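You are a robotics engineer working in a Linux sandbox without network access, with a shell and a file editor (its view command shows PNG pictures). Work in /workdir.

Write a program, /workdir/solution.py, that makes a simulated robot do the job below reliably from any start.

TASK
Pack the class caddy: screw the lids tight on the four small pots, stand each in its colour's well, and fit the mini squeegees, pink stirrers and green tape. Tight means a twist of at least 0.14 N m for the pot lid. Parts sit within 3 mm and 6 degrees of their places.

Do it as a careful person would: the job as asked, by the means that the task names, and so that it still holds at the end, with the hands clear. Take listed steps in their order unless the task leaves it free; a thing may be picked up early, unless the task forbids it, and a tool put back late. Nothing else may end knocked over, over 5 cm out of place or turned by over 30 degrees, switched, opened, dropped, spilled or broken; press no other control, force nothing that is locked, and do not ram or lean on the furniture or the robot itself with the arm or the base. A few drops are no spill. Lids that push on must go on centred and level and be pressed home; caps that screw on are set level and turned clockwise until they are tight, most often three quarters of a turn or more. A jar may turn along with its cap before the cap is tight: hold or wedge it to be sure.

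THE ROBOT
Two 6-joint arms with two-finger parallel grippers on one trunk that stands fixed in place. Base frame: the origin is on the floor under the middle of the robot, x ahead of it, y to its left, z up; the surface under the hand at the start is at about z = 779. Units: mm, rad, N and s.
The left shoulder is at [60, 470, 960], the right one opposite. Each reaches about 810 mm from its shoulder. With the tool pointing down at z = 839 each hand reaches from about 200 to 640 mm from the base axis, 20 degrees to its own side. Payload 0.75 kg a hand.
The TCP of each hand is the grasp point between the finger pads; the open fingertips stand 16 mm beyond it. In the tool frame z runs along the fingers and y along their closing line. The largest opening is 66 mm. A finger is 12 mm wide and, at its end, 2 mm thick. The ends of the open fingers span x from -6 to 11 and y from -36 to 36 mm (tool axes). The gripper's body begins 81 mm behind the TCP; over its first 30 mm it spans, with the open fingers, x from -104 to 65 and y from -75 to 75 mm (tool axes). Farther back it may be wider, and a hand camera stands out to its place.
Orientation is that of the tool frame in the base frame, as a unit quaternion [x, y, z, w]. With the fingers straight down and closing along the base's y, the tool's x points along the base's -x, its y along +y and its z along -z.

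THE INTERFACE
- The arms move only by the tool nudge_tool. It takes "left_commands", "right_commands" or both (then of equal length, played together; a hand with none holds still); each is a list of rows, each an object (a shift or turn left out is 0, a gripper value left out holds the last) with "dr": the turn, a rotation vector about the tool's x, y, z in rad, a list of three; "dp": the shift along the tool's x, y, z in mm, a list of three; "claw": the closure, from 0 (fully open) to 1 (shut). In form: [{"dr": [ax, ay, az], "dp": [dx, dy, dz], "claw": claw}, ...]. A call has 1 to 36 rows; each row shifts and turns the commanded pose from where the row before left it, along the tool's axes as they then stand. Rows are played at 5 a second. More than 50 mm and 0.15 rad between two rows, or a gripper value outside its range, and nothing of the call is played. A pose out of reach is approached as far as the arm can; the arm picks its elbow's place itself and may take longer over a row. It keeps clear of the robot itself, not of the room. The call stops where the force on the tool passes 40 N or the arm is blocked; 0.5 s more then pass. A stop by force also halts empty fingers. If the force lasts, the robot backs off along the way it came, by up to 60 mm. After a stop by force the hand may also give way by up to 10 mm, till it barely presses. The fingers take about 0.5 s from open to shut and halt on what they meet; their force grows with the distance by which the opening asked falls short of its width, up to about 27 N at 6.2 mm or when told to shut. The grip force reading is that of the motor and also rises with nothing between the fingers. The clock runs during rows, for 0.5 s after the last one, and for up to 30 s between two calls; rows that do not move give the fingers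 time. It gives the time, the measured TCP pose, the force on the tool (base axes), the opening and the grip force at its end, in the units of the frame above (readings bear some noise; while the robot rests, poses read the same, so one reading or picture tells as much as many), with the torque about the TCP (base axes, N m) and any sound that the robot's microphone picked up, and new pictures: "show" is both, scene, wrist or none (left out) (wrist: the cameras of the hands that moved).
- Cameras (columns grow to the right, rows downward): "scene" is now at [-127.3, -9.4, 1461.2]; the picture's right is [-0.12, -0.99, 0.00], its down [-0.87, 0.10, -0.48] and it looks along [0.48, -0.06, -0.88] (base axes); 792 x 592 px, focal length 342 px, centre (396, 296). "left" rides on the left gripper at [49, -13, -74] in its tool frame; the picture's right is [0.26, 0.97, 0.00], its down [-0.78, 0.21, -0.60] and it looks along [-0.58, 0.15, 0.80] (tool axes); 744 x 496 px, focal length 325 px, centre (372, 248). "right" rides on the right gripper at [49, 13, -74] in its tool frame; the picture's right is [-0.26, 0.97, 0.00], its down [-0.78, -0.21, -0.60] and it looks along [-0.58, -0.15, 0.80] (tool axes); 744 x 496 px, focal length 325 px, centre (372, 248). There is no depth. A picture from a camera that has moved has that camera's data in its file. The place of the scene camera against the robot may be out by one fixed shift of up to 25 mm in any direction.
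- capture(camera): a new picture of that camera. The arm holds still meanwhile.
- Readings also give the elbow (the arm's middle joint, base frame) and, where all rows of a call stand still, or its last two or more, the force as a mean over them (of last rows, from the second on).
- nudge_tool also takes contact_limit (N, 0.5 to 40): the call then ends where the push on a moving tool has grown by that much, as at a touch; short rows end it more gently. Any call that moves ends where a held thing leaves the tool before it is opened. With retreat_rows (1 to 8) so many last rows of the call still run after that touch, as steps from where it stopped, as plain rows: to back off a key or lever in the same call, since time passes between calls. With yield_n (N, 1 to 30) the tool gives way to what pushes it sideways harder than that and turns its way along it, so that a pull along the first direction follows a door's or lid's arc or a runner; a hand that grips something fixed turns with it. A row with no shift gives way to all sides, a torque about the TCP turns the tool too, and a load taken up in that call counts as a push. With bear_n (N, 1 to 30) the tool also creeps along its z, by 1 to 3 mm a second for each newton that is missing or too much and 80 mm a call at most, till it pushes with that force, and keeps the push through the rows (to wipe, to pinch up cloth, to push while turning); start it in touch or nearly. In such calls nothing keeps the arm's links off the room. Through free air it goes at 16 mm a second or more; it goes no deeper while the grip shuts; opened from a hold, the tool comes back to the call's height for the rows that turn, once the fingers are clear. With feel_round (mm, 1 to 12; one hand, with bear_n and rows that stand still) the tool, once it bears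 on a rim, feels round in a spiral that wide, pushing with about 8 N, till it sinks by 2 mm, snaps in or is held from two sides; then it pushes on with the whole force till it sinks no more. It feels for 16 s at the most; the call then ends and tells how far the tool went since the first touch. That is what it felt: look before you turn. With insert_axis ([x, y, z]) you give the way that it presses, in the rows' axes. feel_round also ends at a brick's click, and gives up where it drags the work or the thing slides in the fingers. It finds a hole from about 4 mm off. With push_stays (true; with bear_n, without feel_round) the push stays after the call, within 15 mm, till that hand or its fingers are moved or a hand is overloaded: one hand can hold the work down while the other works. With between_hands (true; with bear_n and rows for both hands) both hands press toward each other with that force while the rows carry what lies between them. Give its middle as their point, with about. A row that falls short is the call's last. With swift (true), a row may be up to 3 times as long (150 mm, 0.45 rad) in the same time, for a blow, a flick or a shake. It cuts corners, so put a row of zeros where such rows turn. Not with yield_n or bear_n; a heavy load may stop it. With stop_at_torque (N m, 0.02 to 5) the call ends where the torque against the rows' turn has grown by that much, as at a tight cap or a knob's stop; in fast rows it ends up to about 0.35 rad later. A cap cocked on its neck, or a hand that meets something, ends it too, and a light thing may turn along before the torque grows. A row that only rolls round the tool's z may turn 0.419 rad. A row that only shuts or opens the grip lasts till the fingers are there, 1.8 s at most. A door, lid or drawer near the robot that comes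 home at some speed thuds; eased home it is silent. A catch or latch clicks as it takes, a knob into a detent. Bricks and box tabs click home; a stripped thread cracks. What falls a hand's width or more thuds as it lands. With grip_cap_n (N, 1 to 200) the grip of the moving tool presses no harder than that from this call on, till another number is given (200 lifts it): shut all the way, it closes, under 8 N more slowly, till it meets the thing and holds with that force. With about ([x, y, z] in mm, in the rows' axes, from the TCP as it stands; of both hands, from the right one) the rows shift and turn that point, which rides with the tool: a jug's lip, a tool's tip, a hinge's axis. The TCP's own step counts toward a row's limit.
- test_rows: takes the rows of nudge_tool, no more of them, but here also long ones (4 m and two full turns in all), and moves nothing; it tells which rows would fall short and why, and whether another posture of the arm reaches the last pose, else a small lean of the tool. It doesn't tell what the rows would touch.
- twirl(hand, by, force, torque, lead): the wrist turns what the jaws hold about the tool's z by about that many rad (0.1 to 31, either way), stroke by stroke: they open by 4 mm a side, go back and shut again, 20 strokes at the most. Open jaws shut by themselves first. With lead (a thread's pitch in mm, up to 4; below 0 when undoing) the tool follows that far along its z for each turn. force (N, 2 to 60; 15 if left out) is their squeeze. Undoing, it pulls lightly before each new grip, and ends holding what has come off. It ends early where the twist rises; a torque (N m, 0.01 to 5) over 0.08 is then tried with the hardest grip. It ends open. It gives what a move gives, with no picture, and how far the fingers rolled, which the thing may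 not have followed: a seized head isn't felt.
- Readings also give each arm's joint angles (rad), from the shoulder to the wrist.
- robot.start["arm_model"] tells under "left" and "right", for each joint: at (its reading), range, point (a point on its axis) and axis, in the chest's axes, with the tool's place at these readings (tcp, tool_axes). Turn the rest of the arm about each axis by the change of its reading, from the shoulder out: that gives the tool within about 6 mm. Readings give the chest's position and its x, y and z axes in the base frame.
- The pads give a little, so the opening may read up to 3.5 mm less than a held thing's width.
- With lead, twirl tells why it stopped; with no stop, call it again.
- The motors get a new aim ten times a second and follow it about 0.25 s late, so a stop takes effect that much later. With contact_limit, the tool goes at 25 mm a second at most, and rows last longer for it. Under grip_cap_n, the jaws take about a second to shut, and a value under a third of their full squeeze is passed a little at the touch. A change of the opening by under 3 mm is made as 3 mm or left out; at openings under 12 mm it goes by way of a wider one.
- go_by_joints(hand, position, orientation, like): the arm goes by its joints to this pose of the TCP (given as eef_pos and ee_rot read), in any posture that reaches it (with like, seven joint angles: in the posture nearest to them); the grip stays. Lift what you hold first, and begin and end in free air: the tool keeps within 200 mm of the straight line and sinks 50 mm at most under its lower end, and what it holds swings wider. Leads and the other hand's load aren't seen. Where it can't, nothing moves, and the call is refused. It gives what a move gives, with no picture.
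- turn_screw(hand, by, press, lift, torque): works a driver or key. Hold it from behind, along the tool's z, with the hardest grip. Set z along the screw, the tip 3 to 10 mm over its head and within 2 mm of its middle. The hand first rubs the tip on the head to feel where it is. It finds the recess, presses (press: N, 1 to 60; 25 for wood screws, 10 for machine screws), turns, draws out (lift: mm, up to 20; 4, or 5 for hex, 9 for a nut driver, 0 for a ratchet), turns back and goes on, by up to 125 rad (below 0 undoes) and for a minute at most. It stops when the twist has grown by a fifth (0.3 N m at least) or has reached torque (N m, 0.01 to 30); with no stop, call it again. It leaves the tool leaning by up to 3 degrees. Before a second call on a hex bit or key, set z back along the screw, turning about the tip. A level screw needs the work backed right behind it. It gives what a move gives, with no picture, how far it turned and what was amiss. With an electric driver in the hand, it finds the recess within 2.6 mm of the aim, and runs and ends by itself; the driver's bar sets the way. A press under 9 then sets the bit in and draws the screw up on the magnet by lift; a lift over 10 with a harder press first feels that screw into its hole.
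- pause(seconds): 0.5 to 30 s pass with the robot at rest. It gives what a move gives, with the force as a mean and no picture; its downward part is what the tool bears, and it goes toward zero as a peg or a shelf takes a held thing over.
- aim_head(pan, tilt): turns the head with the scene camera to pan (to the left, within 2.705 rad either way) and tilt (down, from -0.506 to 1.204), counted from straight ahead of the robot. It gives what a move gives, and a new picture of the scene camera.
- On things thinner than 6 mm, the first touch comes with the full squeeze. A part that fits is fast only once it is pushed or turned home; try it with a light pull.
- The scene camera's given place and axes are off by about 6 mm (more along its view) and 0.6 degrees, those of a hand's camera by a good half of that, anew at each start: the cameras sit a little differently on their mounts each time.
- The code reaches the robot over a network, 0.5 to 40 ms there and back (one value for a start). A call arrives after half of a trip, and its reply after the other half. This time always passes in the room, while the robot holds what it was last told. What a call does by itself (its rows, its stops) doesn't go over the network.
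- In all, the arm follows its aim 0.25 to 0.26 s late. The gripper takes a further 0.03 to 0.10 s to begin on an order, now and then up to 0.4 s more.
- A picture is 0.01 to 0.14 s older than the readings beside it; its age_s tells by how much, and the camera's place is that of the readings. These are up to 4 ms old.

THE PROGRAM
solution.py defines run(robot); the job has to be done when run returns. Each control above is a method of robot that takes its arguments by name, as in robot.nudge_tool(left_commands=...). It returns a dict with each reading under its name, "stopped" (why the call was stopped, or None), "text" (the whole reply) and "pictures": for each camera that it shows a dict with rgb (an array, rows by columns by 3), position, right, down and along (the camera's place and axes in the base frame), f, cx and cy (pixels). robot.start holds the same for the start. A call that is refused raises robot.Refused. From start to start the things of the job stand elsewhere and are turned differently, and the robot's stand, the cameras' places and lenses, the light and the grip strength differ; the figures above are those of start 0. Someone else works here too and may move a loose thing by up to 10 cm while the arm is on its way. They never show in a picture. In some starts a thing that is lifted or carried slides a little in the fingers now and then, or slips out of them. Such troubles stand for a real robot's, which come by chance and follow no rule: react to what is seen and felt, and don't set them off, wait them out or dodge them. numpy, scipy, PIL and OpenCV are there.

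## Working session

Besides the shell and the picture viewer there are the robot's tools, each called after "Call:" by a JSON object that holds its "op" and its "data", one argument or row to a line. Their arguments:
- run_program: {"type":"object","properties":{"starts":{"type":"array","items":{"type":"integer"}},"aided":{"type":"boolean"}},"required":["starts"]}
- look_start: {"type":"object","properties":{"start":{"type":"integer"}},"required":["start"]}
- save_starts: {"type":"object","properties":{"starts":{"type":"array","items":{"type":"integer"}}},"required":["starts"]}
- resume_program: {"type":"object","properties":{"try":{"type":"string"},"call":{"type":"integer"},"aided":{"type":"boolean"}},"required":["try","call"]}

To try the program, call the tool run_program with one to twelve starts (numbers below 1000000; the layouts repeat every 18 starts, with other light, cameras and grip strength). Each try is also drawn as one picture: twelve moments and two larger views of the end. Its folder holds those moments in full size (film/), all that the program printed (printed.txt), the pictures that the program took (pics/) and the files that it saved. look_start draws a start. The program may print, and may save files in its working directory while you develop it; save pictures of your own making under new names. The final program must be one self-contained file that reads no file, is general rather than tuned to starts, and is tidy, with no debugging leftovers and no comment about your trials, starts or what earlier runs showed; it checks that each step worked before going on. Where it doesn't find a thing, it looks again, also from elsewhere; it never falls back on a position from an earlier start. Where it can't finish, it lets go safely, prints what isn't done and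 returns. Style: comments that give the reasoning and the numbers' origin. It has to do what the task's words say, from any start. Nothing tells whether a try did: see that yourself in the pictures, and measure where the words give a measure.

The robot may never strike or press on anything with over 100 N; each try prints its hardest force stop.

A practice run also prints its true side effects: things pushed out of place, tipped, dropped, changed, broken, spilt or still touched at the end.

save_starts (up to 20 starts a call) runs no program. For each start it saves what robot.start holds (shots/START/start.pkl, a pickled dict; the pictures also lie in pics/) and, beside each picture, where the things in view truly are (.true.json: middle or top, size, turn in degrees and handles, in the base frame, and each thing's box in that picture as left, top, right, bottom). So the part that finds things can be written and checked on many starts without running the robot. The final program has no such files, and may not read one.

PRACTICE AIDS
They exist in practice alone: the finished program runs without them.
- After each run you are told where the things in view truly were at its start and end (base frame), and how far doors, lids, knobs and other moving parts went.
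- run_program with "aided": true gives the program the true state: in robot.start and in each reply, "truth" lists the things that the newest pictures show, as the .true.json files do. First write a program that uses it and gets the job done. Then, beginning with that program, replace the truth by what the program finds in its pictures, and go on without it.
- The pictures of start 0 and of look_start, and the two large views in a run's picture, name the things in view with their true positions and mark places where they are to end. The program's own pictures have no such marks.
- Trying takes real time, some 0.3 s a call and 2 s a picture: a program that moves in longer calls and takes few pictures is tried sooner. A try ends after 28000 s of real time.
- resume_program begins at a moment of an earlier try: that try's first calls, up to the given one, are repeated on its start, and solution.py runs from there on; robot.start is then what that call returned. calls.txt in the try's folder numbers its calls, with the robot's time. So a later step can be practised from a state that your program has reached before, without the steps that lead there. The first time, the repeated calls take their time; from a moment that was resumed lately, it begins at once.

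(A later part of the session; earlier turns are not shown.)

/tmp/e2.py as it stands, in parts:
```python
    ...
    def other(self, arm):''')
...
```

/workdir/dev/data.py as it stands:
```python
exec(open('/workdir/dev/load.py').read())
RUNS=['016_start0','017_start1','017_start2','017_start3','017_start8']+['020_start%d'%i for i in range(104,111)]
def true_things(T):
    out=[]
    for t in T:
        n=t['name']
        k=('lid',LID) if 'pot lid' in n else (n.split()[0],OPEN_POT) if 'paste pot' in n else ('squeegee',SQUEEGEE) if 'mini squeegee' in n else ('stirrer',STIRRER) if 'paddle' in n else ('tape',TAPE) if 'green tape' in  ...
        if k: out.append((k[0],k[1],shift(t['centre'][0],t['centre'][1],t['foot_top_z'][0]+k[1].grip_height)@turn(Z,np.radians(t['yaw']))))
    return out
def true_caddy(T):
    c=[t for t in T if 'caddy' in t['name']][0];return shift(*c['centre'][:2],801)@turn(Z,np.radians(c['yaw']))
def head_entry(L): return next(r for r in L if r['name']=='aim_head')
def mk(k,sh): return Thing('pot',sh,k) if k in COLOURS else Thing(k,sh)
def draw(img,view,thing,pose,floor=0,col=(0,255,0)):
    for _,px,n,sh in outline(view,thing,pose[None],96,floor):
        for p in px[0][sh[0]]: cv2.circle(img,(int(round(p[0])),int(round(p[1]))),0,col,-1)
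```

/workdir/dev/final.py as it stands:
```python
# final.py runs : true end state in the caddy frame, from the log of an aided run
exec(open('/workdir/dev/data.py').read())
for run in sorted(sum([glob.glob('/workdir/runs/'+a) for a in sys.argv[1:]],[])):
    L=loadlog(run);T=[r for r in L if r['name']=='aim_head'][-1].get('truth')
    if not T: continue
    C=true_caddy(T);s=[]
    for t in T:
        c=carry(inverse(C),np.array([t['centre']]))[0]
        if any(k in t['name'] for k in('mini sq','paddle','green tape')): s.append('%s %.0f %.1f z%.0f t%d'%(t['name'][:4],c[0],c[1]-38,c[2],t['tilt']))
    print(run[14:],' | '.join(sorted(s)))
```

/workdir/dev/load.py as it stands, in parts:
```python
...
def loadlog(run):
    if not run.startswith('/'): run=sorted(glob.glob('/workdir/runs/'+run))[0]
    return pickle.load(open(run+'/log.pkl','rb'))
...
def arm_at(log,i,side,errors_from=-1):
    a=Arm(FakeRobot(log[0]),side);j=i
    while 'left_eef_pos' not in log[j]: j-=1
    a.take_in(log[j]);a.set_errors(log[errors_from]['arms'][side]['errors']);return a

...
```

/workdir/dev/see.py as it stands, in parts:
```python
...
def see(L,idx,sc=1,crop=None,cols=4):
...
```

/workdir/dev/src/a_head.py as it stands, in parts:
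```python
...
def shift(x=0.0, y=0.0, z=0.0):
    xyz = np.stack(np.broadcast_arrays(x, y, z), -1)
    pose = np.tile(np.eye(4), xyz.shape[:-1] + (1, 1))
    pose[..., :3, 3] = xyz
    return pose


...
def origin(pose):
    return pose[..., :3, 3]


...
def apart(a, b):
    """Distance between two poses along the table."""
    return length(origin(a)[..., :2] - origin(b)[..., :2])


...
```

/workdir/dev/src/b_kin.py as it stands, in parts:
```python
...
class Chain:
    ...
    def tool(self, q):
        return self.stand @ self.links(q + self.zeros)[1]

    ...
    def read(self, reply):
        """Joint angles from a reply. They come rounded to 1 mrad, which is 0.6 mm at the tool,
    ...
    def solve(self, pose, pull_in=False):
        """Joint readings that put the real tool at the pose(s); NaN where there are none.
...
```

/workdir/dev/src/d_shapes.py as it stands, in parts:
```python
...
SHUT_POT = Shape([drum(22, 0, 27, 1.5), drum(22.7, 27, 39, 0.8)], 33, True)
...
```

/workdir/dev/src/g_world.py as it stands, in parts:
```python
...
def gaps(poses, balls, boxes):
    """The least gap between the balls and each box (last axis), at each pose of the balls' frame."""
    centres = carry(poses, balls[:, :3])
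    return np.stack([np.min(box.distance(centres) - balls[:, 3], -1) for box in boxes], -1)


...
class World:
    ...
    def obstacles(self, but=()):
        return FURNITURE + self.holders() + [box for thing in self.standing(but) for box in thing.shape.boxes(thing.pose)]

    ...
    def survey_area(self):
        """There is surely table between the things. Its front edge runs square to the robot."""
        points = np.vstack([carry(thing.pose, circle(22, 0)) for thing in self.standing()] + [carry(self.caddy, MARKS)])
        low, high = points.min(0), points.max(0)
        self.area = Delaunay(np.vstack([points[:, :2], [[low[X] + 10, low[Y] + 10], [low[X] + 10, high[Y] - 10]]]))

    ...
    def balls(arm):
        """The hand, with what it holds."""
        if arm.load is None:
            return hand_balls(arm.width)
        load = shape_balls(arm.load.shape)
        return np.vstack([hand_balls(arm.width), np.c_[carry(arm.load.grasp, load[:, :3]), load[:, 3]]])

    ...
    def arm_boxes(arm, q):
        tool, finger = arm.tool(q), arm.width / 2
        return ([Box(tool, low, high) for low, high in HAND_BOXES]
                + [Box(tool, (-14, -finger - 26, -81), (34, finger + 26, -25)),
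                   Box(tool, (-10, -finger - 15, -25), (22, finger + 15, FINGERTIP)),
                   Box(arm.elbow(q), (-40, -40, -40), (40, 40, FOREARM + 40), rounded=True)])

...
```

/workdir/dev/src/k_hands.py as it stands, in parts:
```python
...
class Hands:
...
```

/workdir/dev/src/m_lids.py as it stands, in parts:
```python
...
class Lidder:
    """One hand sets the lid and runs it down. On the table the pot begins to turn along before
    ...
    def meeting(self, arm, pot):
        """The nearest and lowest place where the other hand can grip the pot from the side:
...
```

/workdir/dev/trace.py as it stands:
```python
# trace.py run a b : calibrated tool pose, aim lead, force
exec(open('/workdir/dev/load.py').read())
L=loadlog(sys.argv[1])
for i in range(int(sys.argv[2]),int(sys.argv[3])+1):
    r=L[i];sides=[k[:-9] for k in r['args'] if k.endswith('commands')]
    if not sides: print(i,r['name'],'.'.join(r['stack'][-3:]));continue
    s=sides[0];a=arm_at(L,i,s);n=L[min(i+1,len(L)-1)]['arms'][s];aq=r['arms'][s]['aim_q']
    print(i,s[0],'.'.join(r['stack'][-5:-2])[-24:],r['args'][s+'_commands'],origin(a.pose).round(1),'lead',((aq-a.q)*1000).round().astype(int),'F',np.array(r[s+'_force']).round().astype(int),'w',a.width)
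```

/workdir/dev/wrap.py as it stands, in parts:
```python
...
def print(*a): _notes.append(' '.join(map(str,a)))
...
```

Call:
{"op": "run_program", "data": {
  "starts": [8,24,3,27,18,19],
  "aided": true
}}

```text
start 8: the program ran to its end; ended at 1980 s after 1254 calls; force stops 0; side effects: none; picture: runs/034_start8/film.png
truly, at the start (base frame, mm): class caddy middle [588.0, -19.0, 800.0], turned -84.0 degrees; red paste pot middle [408.0, 183.0, 797.0], turned 51.0 degrees; yellow paste pot middle [636.0, 166.0, 797.0], turned 82.0 degrees; white paste pot middle [486.0, 184.0, 797.0], turned 55.0 degrees; blue paste pot middle [414.0, 87.0, 797.0], turned 78.0 degrees; mini squeegee middle [515.0, -245.0, 810.0], turned -79.0 degrees; paddle stirrer middle [526.0, -301.0, 826.0], turned -79.0 degrees; mini squeegee middle [564.0, -235.0, 810.0], turned -79.0 degrees; paddle stirrer middle [575.0, -291.0, 826.0], turned -79.0 degrees; green tape roll middle [654.0, -254.0, 787.0], turned 169.0 degrees; pot lid middle [562.0, 230.0, 785.0], turned 111.0 degrees; pot lid middle [435.0, 9.0, 785.0], turned -93.0 degrees; pot lid middle [491.0, -376.0, 785.0], turned -143.0 degrees; pot lid middle [437.0, -136.0, 785.0], turned -115.0 degrees; drying block middle [544.0, -264.0, 793.0], turned -79.0 degrees
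truly, at the end (base frame, mm): class caddy middle [551.0, -21.0, 800.0], turned -84.0 degrees; red paste pot middle [514.0, 66.0, 804.0], turned 145.0 degrees; yellow paste pot middle [432.0, -374.0, 797.0], turned 57.0 degrees; white paste pot middle [526.0, -54.0, 804.0], turned -6.0 degrees; blue paste pot middle [533.0, -112.0, 804.0], turned 163.0 degrees; mini squeegee middle [579.0, 77.0, 812.0], turned -85.0 degrees; paddle stirrer middle [411.0, -225.0, 781.0], turned -177.0 degrees; mini squeegee middle [585.0, 28.0, 812.0], turned -84.0 degrees; paddle stirrer middle [595.0, -84.0, 829.0], turned -82.0 degrees; green tape roll middle [591.0, -33.0, 808.0], turned 113.0 degrees; pot lid middle [514.0, 66.0, 819.0], turned -151.0 degrees; pot lid middle [526.0, -54.0, 819.0], turned -85.0 degrees; pot lid middle [432.0, -374.0, 812.0], turned -141.0 degrees; pot lid middle [533.0, -112.0, 819.0], turned 88.0 degrees; drying block middle [544.0, -265.0, 793.0], turned -80.0 degrees
setbacks 36 not done 3

start 24: the program ran to its end; ended at 1376 s after 942 calls; force stops 0; side effects: none; picture: runs/034_start24/film.png
truly, at the start (base frame, mm): class caddy middle [543.0, 43.0, 800.0], turned -86.0 degrees; red paste pot middle [343.0, 225.0, 797.0], turned -37.0 degrees; yellow paste pot middle [585.0, 254.0, 797.0], turned 177.0 degrees; white paste pot middle [408.0, 135.0, 797.0], turned -52.0 degrees; blue paste pot middle [432.0, 244.0, 797.0], turned 72.0 degrees; mini squeegee middle [480.0, -143.0, 810.0], turned -79.0 degrees; paddle stirrer middle [492.0, -199.0, 826.0], turned -79.0 degrees; mini squeegee middle [529.0, -134.0, 810.0], turned -79.0 degrees; paddle stirrer middle [541.0, -189.0, 826.0], turned -79.0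 degrees; green tape roll middle [414.0, -107.0, 786.0], turned 89.0 degrees; pot lid middle [339.0, -87.0, 785.0], turned 31.0 degrees; pot lid middle [412.0, 60.0, 785.0], turned -100.0 degrees; pot lid middle [415.0, -40.0, 785.0], turned -108.0 degrees; pot lid middle [396.0, -222.0, 785.0], turned 76.0 degrees; drying block middle [510.0, -162.0, 793.0], turned -79.0 degrees
truly, at the end (base frame, mm): class caddy middle [541.0, 44.0, 800.0], turned -86.0 degrees; red paste pot middle [506.0, 133.0, 804.0], turned -84.0 degrees; yellow paste pot middle [510.0, 72.0, 804.0], turned -112.0 degrees; white paste pot middle [515.0, 13.0, 804.0], turned -105.0 degrees; blue paste pot middle [520.0, -47.0, 804.0], turned -70.0 degrees; mini squeegee middle [573.0, 142.0, 812.0], turned -86.0 degrees; paddle stirrer middle [583.0, -20.0, 828.0], turned -85.0 degrees; mini squeegee middle [576.0, 92.0, 812.0], turned -86.0 degrees; paddle stirrer middle [586.0, -56.0, 828.0], turned -87.0 degrees; green tape roll middle [581.0, 31.0, 808.0], turned 64.0 degrees; pot lid middle [515.0, 13.0, 819.0], turned 54.0 degrees; pot lid middle [506.0, 133.0, 819.0], turned -18.0 degrees; pot lid middle [510.0, 72.0, 819.0], turned 106.0 degrees; pot lid middle [520.0, -47.0, 819.0], turned 157.0 degrees; drying block middle [511.0, -160.0, 793.0], turned -79.0 degrees
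setbacks 11 not done 0

start 3: the program ran to its end; ended at 1646 s after 1157 calls; force stops 0; side effects: none; picture: runs/034_start3/film.png
truly, at the start (base frame, mm): class caddy middle [516.0, -109.0, 800.0], turned -92.0 degrees; red paste pot middle [375.0, 94.0, 797.0], turned 67.0 degrees; yellow paste pot middle [576.0, 150.0, 797.0], turned -179.0 degrees; white paste pot middle [456.0, 140.0, 797.0], turned -111.0 degrees; blue paste pot middle [574.0, 75.0, 797.0], turned -58.0 degrees; mini squeegee middle [490.0, -292.0, 810.0], turned -83.0 degrees; paddle stirrer middle [497.0, -349.0, 826.0], turned -83.0 degrees; mini squeegee middle [540.0, -286.0, 810.0], turned -83.0 degrees; paddle stirrer middle [547.0, -343.0, 826.0], turned -83.0 degrees; green tape roll middle [387.0, -446.0, 786.0], turned -124.0 degrees; pot lid middle [371.0, -26.0, 785.0], turned 10.0 degrees; pot lid middle [383.0, -99.0, 785.0], turned 10.0 degrees; pot lid middle [372.0, -173.0, 785.0], turned -22.0 degrees; pot lid middle [369.0, -287.0, 785.0], turned -110.0 degrees; drying block middle [518.0, -313.0, 793.0], turned -83.0 degrees
truly, at the end (base frame, mm): class caddy middle [515.0, -110.0, 800.0], turned -91.0 degrees; red paste pot middle [380.0, 0.0, 797.0], turned 44.0 degrees; yellow paste pot middle [381.0, 149.0, 797.0], turned -162.0 degrees; white paste pot middle [532.0, 149.0, 797.0], turned -70.0 degrees; blue paste pot middle [457.0, 99.0, 797.0], turned 50.0 degrees; mini squeegee middle [555.0, -16.0, 812.0], turned -91.0 degrees; paddle stirrer middle [552.0, -178.0, 828.0], turned -91.0 degrees; mini squeegee middle [553.0, -65.0, 812.0], turned -91.0 degrees; paddle stirrer middle [550.0, -214.0, 828.0], turned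 89.0 degrees; green tape roll middle [553.0, -126.0, 808.0], turned 116.0 degrees; pot lid middle [380.0, 0.0, 812.0], turned 135.0 degrees; pot lid middle [381.0, 149.0, 812.0], turned -1.0 degrees; pot lid middle [457.0, 99.0, 812.0], turned 149.0 degrees; pot lid middle [532.0, 149.0, 812.0], turned -2.0 degrees; drying block middle [518.0, -314.0, 793.0], turned -83.0 degrees
setbacks 42 not done 4

start 27: the program ran to its end; ended at 1318 s after 961 calls; force stops 0; side effects: none; picture: runs/034_start27/film.png
truly, at the start (base frame, mm): class caddy middle [548.0, 31.0, 800.0], turned -91.0 degrees; red paste pot middle [403.0, 175.0, 797.0], turned 177.0 degrees; yellow paste pot middle [503.0, 228.0, 797.0], turned 4.0 degrees; white paste pot middle [418.0, 253.0, 797.0], turned -50.0 degrees; blue paste pot middle [601.0, 219.0, 797.0], turned 52.0 degrees; mini squeegee middle [550.0, -148.0, 810.0], turned -100.0 degrees; paddle stirrer middle [540.0, -204.0, 826.0], turned -100.0 degrees; mini squeegee middle [599.0, -156.0, 810.0], turned -100.0 degrees; paddle stirrer middle [589.0, -212.0, 826.0], turned -100.0 degrees; green tape roll middle [493.0, -371.0, 786.0], turned -127.0 degrees; pot lid middle [413.0, 87.0, 785.0], turned -106.0 degrees; pot lid middle [432.0, -14.0, 785.0], turned -166.0 degrees; pot lid middle [568.0, -365.0, 785.0], turned -169.0 degrees; pot lid middle [440.0, -159.0, 785.0], turned -104.0 degrees; drying block middle [570.0, -175.0, 793.0], turned -100.0 degrees
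truly, at the end (base frame, mm): class caddy middle [547.0, 32.0, 800.0], turned -91.0 degrees; red paste pot middle [520.0, 123.0, 804.0], turned -108.0 degrees; yellow paste pot middle [520.0, 62.0, 804.0], turned 146.0 degrees; white paste pot middle [519.0, 2.0, 804.0], turned 120.0 degrees; blue paste pot middle [517.0, -57.0, 804.0], turned 158.0 degrees; mini squeegee middle [584.0, 127.0, 812.0], turned -91.0 degrees; paddle stirrer middle [584.0, -36.0, 828.0], turned -91.0 degrees; mini squeegee middle [585.0, 77.0, 812.0], turned -92.0 degrees; paddle stirrer middle [583.0, -71.0, 828.0], turned -92.0 degrees; green tape roll middle [584.0, 16.0, 808.0], turned -65.0 degrees; pot lid middle [520.0, 123.0, 819.0], turned 2.0 degrees; pot lid middle [520.0, 62.0, 819.0], turned 97.0 degrees; pot lid middle [519.0, 2.0, 819.0], turned 135.0 degrees; pot lid middle [517.0, -57.0, 819.0], turned 139.0 degrees; drying block middle [567.0, -177.0, 793.0], turned -100.0 degrees
setbacks 8 not done 0

start 18: the program ran to its end; ended at 1640 s after 929 calls; force stops 0; side effects: none; picture: runs/034_start18/film.png
truly, at the start (base frame, mm): class caddy middle [438.0, 44.0, 800.0], turned -97.0 degrees; red paste pot middle [280.0, 167.0, 797.0], turned 171.0 degrees; yellow paste pot middle [415.0, 285.0, 797.0], turned -96.0 degrees; white paste pot middle [312.0, 288.0, 797.0], turned -155.0 degrees; blue paste pot middle [489.0, 253.0, 797.0], turned -1.0 degrees; mini squeegee middle [400.0, -193.0, 810.0], turned -100.0 degrees; paddle stirrer middle [390.0, -249.0, 826.0], turned -100.0 degrees; mini squeegee middle [449.0, -202.0, 810.0], turned -100.0 degrees; paddle stirrer middle [439.0, -258.0, 826.0], turned -100.0 degrees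; green tape roll middle [266.0, -225.0, 786.0], turned -122.0 degrees; pot lid middle [281.0, 90.0, 785.0], turned -164.0 degrees; pot lid middle [219.0, -5.0, 785.0], turned -126.0 degrees; pot lid middle [235.0, 234.0, 785.0], turned 173.0 degrees; pot lid middle [279.0, -95.0, 785.0], turned -61.0 degrees; drying block middle [421.0, -221.0, 793.0], turned -100.0 degrees; backing sheet middle [672.0, 110.0, 779.0], its own corners [[522.0, 340.0, 779.0], [522.0, -120.0, 779.0], [822.0, -120.0, 779.0], [822.0, 340.0, 779.0]], 100% lying open
truly, at the end (base frame, mm): class caddy middle [438.0, 44.0, 800.0], turned -97.0 degrees; red paste pot middle [421.0, 137.0, 804.0], turned -139.0 degrees; yellow paste pot middle [414.0, 76.0, 804.0], turned -73.0 degrees; white paste pot middle [407.0, 17.0, 804.0], turned -153.0 degrees; blue paste pot middle [400.0, -43.0, 804.0], turned 41.0 degrees; mini squeegee middle [487.0, 133.0, 812.0], turned -97.0 degrees; paddle stirrer middle [464.0, -62.0, 828.0], turned -97.0 degrees; mini squeegee middle [481.0, 85.0, 812.0], turned 84.0 degrees; paddle stirrer middle [466.0, -28.0, 829.0], turned -98.0 degrees; green tape roll middle [474.0, 24.0, 808.0], turned 142.0 degrees; pot lid middle [414.0, 76.0, 819.0], turned -77.0 degrees; pot lid middle [421.0, 137.0, 819.0], turned -53.0 degrees; pot lid middle [407.0, 17.0, 819.0], turned -113.0 degrees; pot lid middle [400.0, -43.0, 819.0], turned 76.0 degrees; drying block middle [419.0, -222.0, 793.0], turned -101.0 degrees; screen transfer middle [703.0, -450.0, 789.0], its own corners [[556.0, -222.0, 789.0], [556.0, -679.0, 789.0], [850.0, -679.0, 789.0], [850.0, -222.0, 789.0]], 99% lying open
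setbacks 12 not done 1

start 19: the program ran to its end; ended at 965 s after 699 calls; force stops 0; side effects: none; picture: runs/034_start19/film.png
truly, at the start (base frame, mm): class caddy middle [465.0, -65.0, 800.0], turned -90.0 degrees; red paste pot middle [334.0, 108.0, 797.0], turned -61.0 degrees; yellow paste pot middle [480.0, 191.0, 797.0], turned -166.0 degrees; white paste pot middle [347.0, 184.0, 797.0], turned 91.0 degrees; blue paste pot middle [461.0, 118.0, 797.0], turned -71.0 degrees; mini squeegee middle [383.0, -259.0, 810.0], turned -94.0 degrees; paddle stirrer middle [379.0, -316.0, 826.0], turned -94.0 degrees; mini squeegee middle [433.0, -263.0, 810.0], turned -94.0 degrees; paddle stirrer middle [428.0, -320.0, 826.0], turned -94.0 degrees; green tape roll middle [547.0, -300.0, 787.0], turned 97.0 degrees; pot lid middle [315.0, 6.0, 785.0], turned 123.0 degrees; pot lid middle [331.0, -161.0, 785.0], turned -115.0 degrees; pot lid middle [305.0, -301.0, 785.0], turned 82.0 degrees; pot lid middle [449.0, -395.0, 785.0], turned -136.0 degrees; drying block middle [406.0, -285.0, 793.0], turned -94.0 degrees
truly, at the end (base frame, mm): class caddy middle [466.0, -66.0, 800.0], turned -90.0 degrees; red paste pot middle [439.0, 24.0, 804.0], turned 80.0 degrees; yellow paste pot middle [438.0, -35.0, 804.0], turned -106.0 degrees; white paste pot middle [437.0, -96.0, 804.0], turned -46.0 degrees; blue paste pot middle [438.0, -155.0, 804.0], turned 120.0 degrees; mini squeegee middle [505.0, 29.0, 812.0], turned -91.0 degrees; paddle stirrer middle [503.0, -134.0, 828.0], turned -90.0 degrees; mini squeegee middle [503.0, -21.0, 812.0], turned 90.0 degrees; paddle stirrer middle [504.0, -168.0, 828.0], turned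 -90.0 degrees; green tape roll middle [504.0, -81.0, 808.0], turned 30.0 degrees; pot lid middle [439.0, 24.0, 819.0], turned -61.0 degrees; pot lid middle [438.0, -35.0, 819.0], turned 25.0 degrees; pot lid middle [438.0, -155.0, 819.0], turned 154.0 degrees; pot lid middle [437.0, -96.0, 819.0], turned -125.0 degrees; drying block middle [406.0, -284.0, 793.0], turned -95.0 degrees
setbacks 2 not done 0
```

```bash
cd /workdir; cat > dev/sb.sh <<'E'
# setbacks of runs, briefly
for d in "$@"; do echo "== $d"; awk '/SETBACK/{print $1,prev,$4,$5,$6,$7,$8; next} /!!|Not done|backing/{print; next} {prev=$0}' runs/$d/notes.txt | cut -c1-190 | tr -d "'" | awk '{k=$0; sub(/^[^ ]* /,"",k); if(k==p){n++} else {if(n)print "      (x" n+1 ")"; n=0; print}; p=k} END{if(n)print "      (x" n+1 ")"}'; done
E
sh dev/sb.sh 034_start8 034_start24 034_start3 034_start27 034_start18 034_start19
```

```text
== 034_start8
[211 shut the yellow pot for packing: the left arm has no free way [tighten, travel]   
      (x5)
[480 fit a white pot at +30 mm: the white pot does not sit right [run]    
[653 fit a stirrer at +103 mm: the caddy is not where it was seen [run, goes_in, aim]  
      (x5)
[744 inspect the caddy: not everything sits right []    
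[799 fit a squeegee at -45 mm: the squeegee does not sit right [run]    
[836 inspect the caddy: not everything sits right []    
      (x2)
[917 shut the yellow pot for packing: the left arm has no free way [tighten, travel]   
      (x5)
[987 fit a stirrer at +103 mm: no grip takes the stirrer to its place [__init__, easiest, easiest, __init__, best_route]
      (x5)
[1017 inspect the caddy: the blue pot is not where it was seen [check_seat, sight]   
[1046 fit a blue pot at +90 mm: the blue pot is not where it was seen [__init__, bring, pick, sight] 
[1067 fit a blue pot at +90 mm: no grip takes the blue pot to its place [__init__, easiest, easiest, __init__, best_route]
      (x9)
Not done: shut the yellow pot for packing
Not done: fit a blue pot at +90 mm
Not done: fit a stirrer at +103 mm
== 034_start24
   !! call 95 stopped in row 6 (left hand): the held thing left the tool; the commanded pose is now the measured one
[95 shut the red pot for packing: stopped in row 6 (left hand): the held thing left the tool; the commanded pose is now the measured one [tighten, travel, follow, send, play]
[214 shut the white pot for packing: the lid is not where it was seen [set_lid, bring, pick, sight] 
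[290 shut the blue pot for packing: the lid is not where it was seen [set_lid, bring, pick, sight] 
[552 fit a squeegee at -45 mm: the squeegee does not sit right [run]    
      (x2)
[672 fit a stirrer at +68 mm: the stirrer does not sit right [run]    
   !! call 712 stopped in row 1 (right hand): the held thing left the tool; the commanded pose is now the measured one
[712 fit a stirrer at +68 mm: stopped in row 1 (right hand): the held thing left the tool; the commanded pose is now the measured one [__init__, bring, pick, slide, follow,
[757 fit a stirrer at +68 mm: the stirrer does not sit right [run]    
[865 fit a tape at +15 mm: the caddy is not where it was seen [run, goes_in, aim]  
      (x2)
[907 inspect the caddy: not everything sits right []    
== 034_start3
[99 shut the red pot for packing: the right arm has no free way [tighten, travel]   
      (x5)
[180 shut the yellow pot for packing: the left arm has no free way [prepare, put_down, travel]  
[251 shut the yellow pot for packing: the right arm has no free way [tighten, travel]   
      (x4)
[365 shut the white pot for packing: the right arm has no free way [tighten, travel]   
      (x5)
[452 shut the blue pot for packing: the left arm has no free way [prepare, put_down, travel]  
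[518 shut the blue pot for packing: the right arm has no free way [tighten, travel]   
      (x4)
[650 fit a squeegee at -45 mm: the squeegee does not sit right [run]    
[755 inspect the caddy: not everything sits right []    
[806 shut the red pot for packing: the right arm has no free way [tighten, travel]   
      (x5)
[895 shut the yellow pot for packing: the right arm has no free way [tighten, travel]   
      (x5)
[989 shut the white pot for packing: the right arm has no free way [tighten, travel]   
      (x5)
[1081 shut the blue pot for packing: the right arm has no free way [tighten, travel]   
      (x5)
Not done: shut the red pot for packing
Not done: shut the yellow pot for packing
Not done: shut the white pot for packing
Not done: shut the blue pot for packing
== 034_start27
[298 shut the blue pot for packing: the lid is not where it was seen [set_lid, bring, pick, sight] 
[627 fit a stirrer at +68 mm: the stirrer does not sit right [run]    
      (x2)
[813 fit a tape at +15 mm: the caddy is not where it was seen [run, goes_in, aim]  
      (x3)
[880 inspect the caddy: not everything sits right []    
[927 fit a squeegee at -45 mm: the squeegee does not sit right [run]    
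== 034_start18
[274 shut the blue pot for packing: the right arm has no free way [tighten, travel]   
[391 fit a blue pot at +90 mm: the blue pot is not where it was seen [run, check_seat, sight]  
[416 fit a blue pot at +90 mm: the blue pot is not where it was seen [__init__, bring, pick, sight] 
      (x4)
[607 fit a squeegee at -45 mm: the squeegee does not sit right [run]    
[801 fit a blue pot at +90 mm: the blue pot is not where it was seen [__init__, bring, pick, sight] 
      (x5)
Not done: fit a blue pot at +90 mm
== 034_start19
   !! call 447 stopped in row 4 (right hand): the held thing left the tool; the commanded pose is now the measured one
[447 fit a yellow pot at -30 mm: stopped in row 4 (right hand): the held thing left the tool; the commanded pose is now the measured one [run, goes_in, aim, travel, follow,
[553 fit a squeegee at -95 mm: the squeegee does not sit right [run]    
```

```bash
cd /workdir; cat > dev/state.py <<'E'
# rebuilds the program's world at a call of a logged run
__name__='x'
exec(open('/workdir/dev/see.py').read())
say=print
def world_at(L,i):
    r=L[i];w=World([arm_at(L,i,s) for s in('left','right')]);nxt=L[min(i+1,len(L)-1)]
    w.caddy,w.block=r['world']['caddy'],r['world']['block']
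    n=sum(k=='lid' for k,*_ in r['world']['things']);w.lids=w.lids[:n]
    for t,(k,c,shut,pose,grasp,seat) in zip(w.things,r['world']['things']):
        if shut: t.shape,t.tones=SHUT_POT,[c,'lid']
        t.pose,t.grasp,t.seat=pose,grasp,seat
        if t.slot is not None and (pose is None or grasp is not None or apart(pose,w.block@t.slot)>8): t.slot=None
        if grasp is not None:
            a=min(w.arms,key=lambda a:abs(a.width-t.shape.width+1.2));a.load=t
    j=next(k for k,x in enumerate(L) if 'world' in x and x['world']['things'][0][3] is not None)
    if j<i-1:
        w0=world_at(L,j+0) if j!=i else w
        w.area=w0.area
    else: w.survey_area()
    return w
E
python3 dev/trace.py 034_start3 90 99; cat > /tmp/t.py <<'E'
exec(open('/workdir/dev/state.py').read())
for run,i in(('034_start3',99),('034_start8',211),('034_start18',274)):
    L=loadlog(run);w=world_at(L,i);arm=next(a for a in w.arms if a.load);pot=arm.load;h=w.other(arm)
    ld=Lidder(Hands(w));place,hold=ld.meeting(arm,pot);print(run,arm.side,origin(arm.pose),origin(place),'hold dir',hold[:3,2])
    hold=shift(*origin(arm.pose@pot.grasp))@hold;g=h.solve(hold@shift(z=-70));print(' goal',g,'from',h.q)
    path=np.linspace(h.q,g,30);boxes=w.obstacles()+w.arm_boxes(arm,arm.q)
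    G=gaps(h.tool(path),w.balls(h),boxes);print(' min gap',G.min(1).round(),G.argmin(1),len(w.obstacles()))
E
python3 /tmp/t.py
```

```text
90 l shut.run_down.relax 1 [374.5  98.5 825.1] lead [  0 -21  -7   0  -2  -2] F [-2  3 -1] w 44.6
91 l tighten.slide.follow 1 [374.8  98.3 842.2] lead [  0 -34 -12  -2  -2  -2] F [ 1  0 -6] w 44.6
92 l tighten.travel.follow 36 [395.2  64.  902.7] lead [  -13    37  -201    -2   149 -2166] F [-10  12  -2] w 44.6
93 l tighten.travel.follow 23 [399.6  50.  932.6] lead [ -4 -10 -16   2   4  -9] F [-10  14  -3] w 44.6
94 capture shut.tighten.hand_view
95 l tighten.slide.follow 1 [399.9  49.9 933.6] lead [ -4 -11 -18   7   4 -10] F [-9 12 -3] w 44.6
96 l tighten.twist_by.roll 2 [399.7  49.7 934.4] lead [  0 -23  -4   2  -3   2] F [ 5 -7  1] w 44.6
97 l tighten.twist_by.roll 2 [399.1  49.6 932.6] lead [  0 -22 -14   1   6  -1] F [ 10 -11   2] w 44.6
98 l tighten.twist_by.roll 2 [398.7  49.5 932.5] lead [  0 -23  -8   2   0  -3] F [ 4 -6  0] w 44.6
99 r attempt.shut.tighten 2 [ 364.6 -412.2 1073.4] lead [  3  -6 -10  -3  -1   0] F [0 0 0] w 65.9
034_start3 left [398.76  49.47 932.5 ] [400.  50. 922.] hold dir [1.   0.09 0.  ]
 goal [ 1.42  0.9   1.39 -1.66  1.39  2.25] from [ 0.19 -0.16  1.71 -0.    1.6  -0.  ]
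 min gap [230. 217. 204. 192. 180. 169. 157. 147. 138. 130. 125. 121. 119. 121. 113.  92.  72.  54.  40.  32.  20.  11.   3. -12. -11.  -4.  -9.  -4.   7.  19.] [19 19 19 19 19 19 19 19 19 19 19 19 19 19 25 25 25 25 25 25 25 25 25 27 27 28 28 28 28  1] 23
034_start8 right [ 452.41 -100.78  946.34] [ 450. -100.  942.] hold dir [ 0.93 -0.36  0.  ]
 goal [-1.27  0.85  1.44  1.97  1.11 -2.41] from [-0.19 -0.15  1.7   0.    1.61  0.  ]
 min gap [277. 268. 259. 251. 244. 237. 231. 225. 221. 217. 210. 198. 187. 178. 169. 163. 147. 128. 108.  89.  70.  53.  39.  30.  35.  29.  21.   3.  29.  35.] [ 0  0  0  0  0  0  0  0  0  0  6  6  6  6  6  6 22 22 22 22 22 22 22 22 22 26 27 27 27 27] 22
034_start18 left [400.17  50.68 948.51] [400.  50. 942.] hold dir [1.   0.09 0.  ]
 goal [ 1.41  0.86  1.4  -1.62  1.4   2.24] from [ 0.2  -0.16  1.71 -0.    1.61 -0.  ]
 min gap [225. 215. 206. 197. 187. 177. 167. 157. 146. 136. 126. 117. 110. 104. 101.  88.  70.  54.  44.  35.  23.  14.   3. -17. -10.  -2.  -8.  -3.   8.  22.] [16 16 16 16 18 18 18 18 18 18 18 18 18 18 18 22 22 22 22 20 22 22 22 24 20 25 25 25 25  6] 20
```

```bash
cd /workdir; cat dev/parts.py; for r in 034_start19 034_start24; do grep -A40 'fit a squeegee at -95' runs/$r/notes.txt | grep -v SETBACK | cut -c1-250 | head -42; done
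```

```text
# parts.py run a b : true place of thin parts in the caddy frame, call by call
exec(open('/workdir/dev/data.py').read())
L=loadlog(sys.argv[1]);last=None;C=None
for i in range(int(sys.argv[2]),min(int(sys.argv[3])+1,len(L))):
    r=L[i];T=r.get('truth',[])
    for j in range(i,-1,-1):
        if any('caddy' in t['name'] for t in L[j].get('truth',[])): C=true_caddy(L[j]['truth']);break
    s=''
    for t in sorted([t for t in T if 'mini sq' in t['name'] or 'paddle' in t['name']],key=lambda t:t['name']):
        c=carry(inverse(C),np.array([t['centre']]))[0]
        if abs(c[0])<135 and abs(c[1]-38)<40: s+=' | %s %.1f %.1f %.1f t%s'%(t['name'][:4],c[0],c[1]-38,c[2],t['tilt'])
    if s!=last or len(sys.argv)>4: print(i,'.'.join(r['stack'][-5:-2])[-28:],r['name'][:7],'C',origin(C)[:2],s)
    last=s
[530 771] fit a squeegee at -95 mm
[548 795]   [ 0.12  0.95 -5.21] home [ -0.66  -1.03 -14.96] lean 0.79
[549 796]   release [  0.28   0.48 -14.99]
[553 799]   seat squeegee [-0.01  4.55 -0.33 -0.07 -0.01  0.01] False
fit a squeegee at -95 mm: the squeegee does not sit right
[559 804] fit a squeegee at -95 mm
[584 828]   [ 1.43 -1.44 -2.39] [ 0.17 -0.71  0.81] [ 0.63 -0.58 -6.35] home [  0.61  -1.72 -14.66] lean 0.56
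[585 829]   release [  0.39  -1.16 -14.75]
[589 833]   seat squeegee [ 0.1   1.56 -0.21  0.01  0.01 -0.  ] True
[589 833] fit a squeegee at -45 mm
[620 872]   [ 6.25 -2.29  0.76] [ 1.74 -1.    0.11] [ 0.01 -0.   -8.03] home [  0.69  -0.72 -15.03] lean 0.54
[621 873]   release [  0.69  -0.63 -15.07]
[625 876]   seat squeegee [-0.15 -2.33 -0.01  0.02  0.01  0.01] True
[625 876] fit a stirrer at +68 mm
[642 895]   [-1.57 -0.96 -4.86] home [ -2.41  -2.56 -16.69] lean 0.01
[645 897]   release [ -0.29  -1.15 -15.47]
[649 901]   seat stirrer [ 0.08 -0.31 -0.03  0.   -0.   -0.01] True
[649 901] fit a stirrer at +103 mm
[665 917]   [ 0.08 -0.07 -6.69] home [  0.02  -1.38 -15.42] lean 0.01
[666 918]   release [  0.3   -0.08 -15.51]
[670 922]   seat stirrer [-0.76  0.84  0.17  0.   -0.01  0.01] True
[670 922] fit a tape at +15 mm
[687 942]   [ 0.48  0.64 -6.41] home [  0.73  -0.94 -19.16] lean -0.15
[687 942]   release [  0.5    0.33 -19.26]
[691 946]   seat tape [ 0.38  0.39 -0.05 -0.02 -0.01 -0.16] True
[691 946] inspect the caddy
[695 955]   seat red pot [ 0.46  0.97  0.71  0.   -0.    0.  ] True
[695 955]   seat yellow pot [-0.74  0.35  1.18  0.04 -0.   -0.13] True
[695 955]   seat squeegee [ 0.09  0.55  0.05 -0.    0.01 -0.01] True
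[695 955]   seat squeegee [ 0.43 -2.33  0.2   0.02  0.   -0.  ] True
[698 962]   seat white pot [ 0.71 -0.24  0.74  0.    0.    0.13] True
[698 962]   seat blue pot [-0.3   0.94  0.77  0.01 -0.    0.15] True
[698 962]   seat stirrer [ 0.11 -0.4   0.06 -0.01  0.01 -0.  ] True
[698 962]   seat stirrer [-0.42  0.88  0.09 -0.01  0.01  0.02] True
[698 962]   seat tape [-0.56  1.33  0.01  0.    0.   -0.15] True
[699 965] end; cpu 57 pictures 119
[461 730] fit a squeegee at -95 mm
[502 796]   [-2.99 -1.25  0.  ] [ 0.74  1.28 -5.74] home [ -0.5    0.75 -14.84] lean 0.80
[503 797]   release [ -0.61   0.39 -14.86]
[507 800]   seat squeegee [ 0.65  0.77  0.26 -0.01  0.   -0.02] True
[507 800] fit a squeegee at -45 mm
[547 869]   [ 0.96  0.02 -4.89] home [ -0.41  -0.42 -14.9 ] lean 0.79
[548 870]   release [ -0.17  -0.44 -14.95]
[552 873]   seat squeegee [-0.55  4.47  0.06 -0.08  0.01 -0.02] False
fit a squeegee at -45 mm: the squeegee does not sit right
[558 879] fit a squeegee at -45 mm
[573 895]   [ 0.52  0.15 -3.8 ] home [  0.67   0.09 -13.96] lean 0.52
[574 896]   release [  0.67   0.08 -13.69]
[578 900]   seat squeegee [ 0.69  4.68 -0.31 -0.07  0.01  0.02] False
fit a squeegee at -45 mm: the squeegee does not sit right
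[584 905] fit a squeegee at -45 mm
[599 922]   [-0.16 -0.06 -5.17] home [ -0.16  -0.58 -15.48] lean 0.56
[600 923]   release [  0.16  -0.22 -15.51]
[604 926]   seat squeegee [ 0.3   0.18 -0.12  0.02  0.01  0.01] True
[604 926] fit a stirrer at +68 mm
[617 946]   caddy fit 0.0 0
[617 946]   vantage [18 15 14]
[664 980]   [-0.38 -0.89 -0.17] [ 0.86 -1.9  -0.08] [ 1.78 -2.77 -0.07] [ 0.63 -0.09 -0.04] [-1.31 -1.44 -0.16] [-1.87 -3.53 -1.24] [0.68 0.58 0.  ] [ 0.07 -1.91 -4.94] home [ -0.36  -3.31 -15.  ] lean 0.94
[668 983]   release [ -0.76  -1.71 -14.66]
[672 986]   seat stirrer [ 0.73  5.35  0.32 -0.03 -0.   -0.03] False
fit a stirrer at +68 mm: the stirrer does not sit right
[678 992] fit a stirrer at +68 mm
   !! call 712 stopped in row 1 (right hand): the held thing left the tool; the commanded pose is now the measured one
fit a stirrer at +68 mm: stopped in row 1 (right hand): the held thing left the tool; the commanded pose is now the measured one
[718 1058] fit a stirrer at +68 mm
[752 1107]   [ 1.03 -1.19  0.37] [ 0.99 -0.1   0.34] [-0.11 -0.3  -5.59] home [ -1.17  -5.11 -14.75] lean 0.94
[753 1108]   release [ -0.7   -1.02 -14.93]
[757 1112]   seat stirrer [ 0.12  4.88  0.44 -0.04 -0.01 -0.12] False
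fit a stirrer at +68 mm: the stirrer does not sit right
[763 1117] fit a stirrer at +68 mm
[817 1196]   [-0.08 -1.23 -0.02] [-1.19 -1.21 -0.15] [-0.48 -0.56 -5.81] home [ -1.15  -3.45 -14.93] lean 0.98
[818 1197]   release [ -0.56  -0.63 -15.08]
--
[913 1334] fit a squeegee at -95 mm
[929 1352]   [ 0.57  0.03 -4.65] home [  0.65   0.73 -14.72] lean 0.20
[930 1353]   release [ -0.04  -0.49 -14.81]
[934 1357]   caddy fit 0.0 0
[934 1357]   seat squeegee [ 0.9   2.03  0.39 -0.03  0.01  0.01] True
```

```bash
cd /workdir; python3 dev/parts.py 034_start19 544 555 all; python3 dev/trace.py 034_start19 545 552; python3 dev/parts.py 034_start24 545 553 all;  python3 dev/trace.py 034_start24 546 551; python3 dev/parts.py 034_start24 571 579 all; python3 dev/trace.py 034_start24 572 577; python3 dev/final.py '034_*'
```

```text
544 pack.run.goes_in capture C [466. -66.]  | mini -95.0 2.0 39.0 t2
545 goes_in.slide.follow nudge_t C [466. -66.]  | mini -95.0 1.0 30.0 t2
546 goes_in.slide.follow nudge_t C [466. -66.]  | mini -95.0 1.0 21.0 t2
547 goes_home.slide.follow nudge_t C [466. -66.]  | mini -94.0 1.0 11.0 t2
548 attempt.pack.run capture C [466. -66.]  | mini -94.0 1.0 11.0 t2
549 settle.slide.follow nudge_t C [466. -66.]  | mini -95.0 1.0 11.0 t2
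550 run.let_go.relax nudge_t C [466. -66.]  | mini -95.0 1.0 11.0 t2
551 pack.run.let_go nudge_t C [466. -66.]  | mini -95.0 3.0 11.0 t8
552 let_go.slide.follow nudge_t C [466. -66.]  | mini -95.0 3.0 11.0 t8
553 work.attempt.pack capture C [466. -66.]  | mini -95.0 3.0 11.0 t8
554 run.work.attempt nudge_t C [466. -66.]  | mini -95.0 3.0 11.0 t8
555 run.work.attempt go_by_j C [466. -66.]  | mini -95.0 3.0 11.0 t8
545 r goes_in.slide.follow 1 [500.   27.6 856.4] lead [  2 -12   8 -10 -11   7] F [2 4 4] w 35.4
546 r goes_in.slide.follow 1 [500.1  27.9 847.2] lead [  3  -8   3 -12  -6  13] F [2 3 3] w 35.4
547 r goes_home.slide.follow 1 [500.6  27.1 837.5] lead [ 3 -2 -4 -9 -5  9] F [-1  0  5] w 35.4
548 capture run.goes_home.hand_view
549 r settle.slide.follow 1 [500.3  27.8 837.4] lead [  2  -6 -19  -4   5  -3] F [-4 -8  2] w 35.4
550 r run.let_go.relax 1 [500.2  27.6 837.3] lead [  0 -27  -9   0   0  -1] F [ 5  8 -1] w 35.4
551 r pack.run.let_go 2 [500.2  27.5 837.5] lead [  0 -27 -10   0   0  -1] F [ 5  9 -2] w 43.2
552 r let_go.slide.follow 5 [465.1  27.  870.1] lead [  2 -42  -5  -7   5   3] F [11 21 -5] w 43.2
545 goes_in.slide.follow nudge_t C [543.  43.]  | mini -94.6 -0.3 11.0 t0 | mini -45.5 -0.7 21.0 t1
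546 goes_home.slide.follow nudge_t C [543.  43.]  | mini -94.6 -0.3 11.0 t0 | mini -44.5 -0.8 11.0 t0
547 attempt.pack.run capture C [543.  43.]  | mini -94.6 -0.3 11.0 t0 | mini -44.5 -0.8 11.0 t0
548 settle.slide.follow nudge_t C [543.  43.]  | mini -94.6 -0.3 11.0 t0 | mini -44.5 -0.8 11.0 t0
549 run.let_go.relax nudge_t C [543.  43.]  | mini -94.6 -0.3 11.0 t0 | mini -45.5 -0.7 11.0 t1
550 pack.run.let_go nudge_t C [543.  43.]  | mini -94.6 -0.3 11.0 t0 | mini -45.3 2.3 11.0 t8
551 let_go.slide.follow nudge_t C [543.  43.]  | mini -94.6 -0.3 11.0 t0 | mini -45.3 2.3 11.0 t8
552 work.attempt.pack capture C [543.  43.]  | mini -94.6 -0.3 11.0 t0 | mini -45.3 2.3 11.0 t8
553 run.work.attempt nudge_t C [543.  43.]  | mini -94.6 -0.3 11.0 t0 | mini -45.3 2.3 11.0 t8
546 l goes_home.slide.follow 1 [563.1  97.4 837.7] lead [ -4  -4 -15  10  -2 -12] F [-10  12   4] w 34.6
547 capture run.goes_home.hand_view
548 l settle.slide.follow 1 [563.   97.5 837.6] lead [-3 -8  3  4  3 -6] F [ 3 -3  3] w 34.6
549 l run.let_go.relax 1 [562.8  98.4 838. ] lead [ -1 -24  -4  12  -6 -14] F [-1  2 -4] w 34.6
550 l pack.run.let_go 2 [562.9  97.2 838. ] lead [ -1 -24  -4  12  -1 -12] F [ 6 -6 -2] w 42.9
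551 l let_go.slide.follow 5 [528.   94.4 871.8] lead [ -3 -35  -6   0   7  -3] F [  9 -10  -6] w 42.9
571 goes_in.slide.follow nudge_t C [542.  45.]  | mini -94.2 -1.7 11.0 t8 | mini -44.9 0.1 23.0 t0
572 goes_home.slide.follow nudge_t C [542.  45.]  | mini -94.2 -1.7 11.0 t8 | mini -45.9 0.1 12.0 t1
573 attempt.pack.run capture C [542.  45.]  | mini -94.2 -1.7 11.0 t8 | mini -45.9 0.1 12.0 t1
574 settle.slide.follow nudge_t C [542.  45.]  | mini -94.2 -1.7 11.0 t8 | mini -44.9 0.1 13.0 t0
575 run.let_go.relax nudge_t C [542.  45.]  | mini -94.2 -1.7 11.0 t8 | mini -44.9 0.1 12.0 t0
576 pack.run.let_go nudge_t C [542.  45.]  | mini -94.2 -1.7 11.0 t8 | mini -44.6 3.0 11.0 t8
577 let_go.slide.follow nudge_t C [542.  45.]  | mini -94.2 -1.7 11.0 t8 | mini -44.6 3.0 11.0 t8
578 work.attempt.pack capture C [542.  45.]  | mini -94.2 -1.7 11.0 t8 | mini -44.6 3.0 11.0 t8
579 run.work.attempt nudge_t C [542.  45.]  | mini -94.2 -1.7 11.0 t8 | mini -44.6 3.0 11.0 t8
572 l goes_home.slide.follow 1 [570.3 102.3 841.6] lead [ -4   5 -16   1   7   2] F [ 2 -2  4] w 35.0
573 capture run.goes_home.hand_view
574 l settle.slide.follow 1 [570.5 101.8 841.9] lead [ -3  -6 -13   0  -3  -4] F [-12  12   1] w 35.0
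575 l run.let_go.relax 1 [570.9 101.9 841.4] lead [ -1 -27  -6   1   1   0] F [  9 -10  -2] w 35.0
576 l pack.run.let_go 2 [571.  102.1 841.2] lead [ -1 -27  -8   0   2   0] F [ 8 -6 -2] w 43.2
577 l let_go.slide.follow 5 [546.5  99.9 880.6] lead [ -1 -44   2  -2   1  -4] F [ 15 -13  -4] w 43.2
034_start18 gree 15 0.2 z7 t0 | mini -46 -0.3 z11 t0 | mini -94 -0.2 z11 t0 | padd 102 0.7 z27 t0 | padd 68 -1.4 z28 t2
034_start19 gree 15 0.0 z7 t0 | mini -45 -1.0 z11 t4 | mini -95 1.0 z11 t0 | padd 102 0.0 z27 t0 | padd 68 -1.0 z27 t0
034_start24 gree 16 1.0 z7 t0 | mini -45 0.3 z11 t0 | mini -96 0.8 z11 t2 | padd 103 -0.1 z27 t0 | padd 67 -0.6 z27 t0
034_start27 gree 15 -0.7 z7 t0 | mini -46 -0.8 z11 t0 | mini -96 -2.7 z11 t3 | padd 102 -0.2 z27 t0 | padd 67 0.2 z27 t0
034_start3 gree 15 0.3 z7 t0 | mini -46 -0.8 z11 t1 | mini -95 0.4 z11 t0 | padd 103 -1.2 z27 t0 | padd 67 0.2 z27 t0
034_start8 gree 16 0.5 z7 t0 | mini -45 0.9 z11 t3 | mini -95 0.1 z11 t0 | padd 188 -198.6 z-20 t90 | padd 67 -0.8 z28 t1
```

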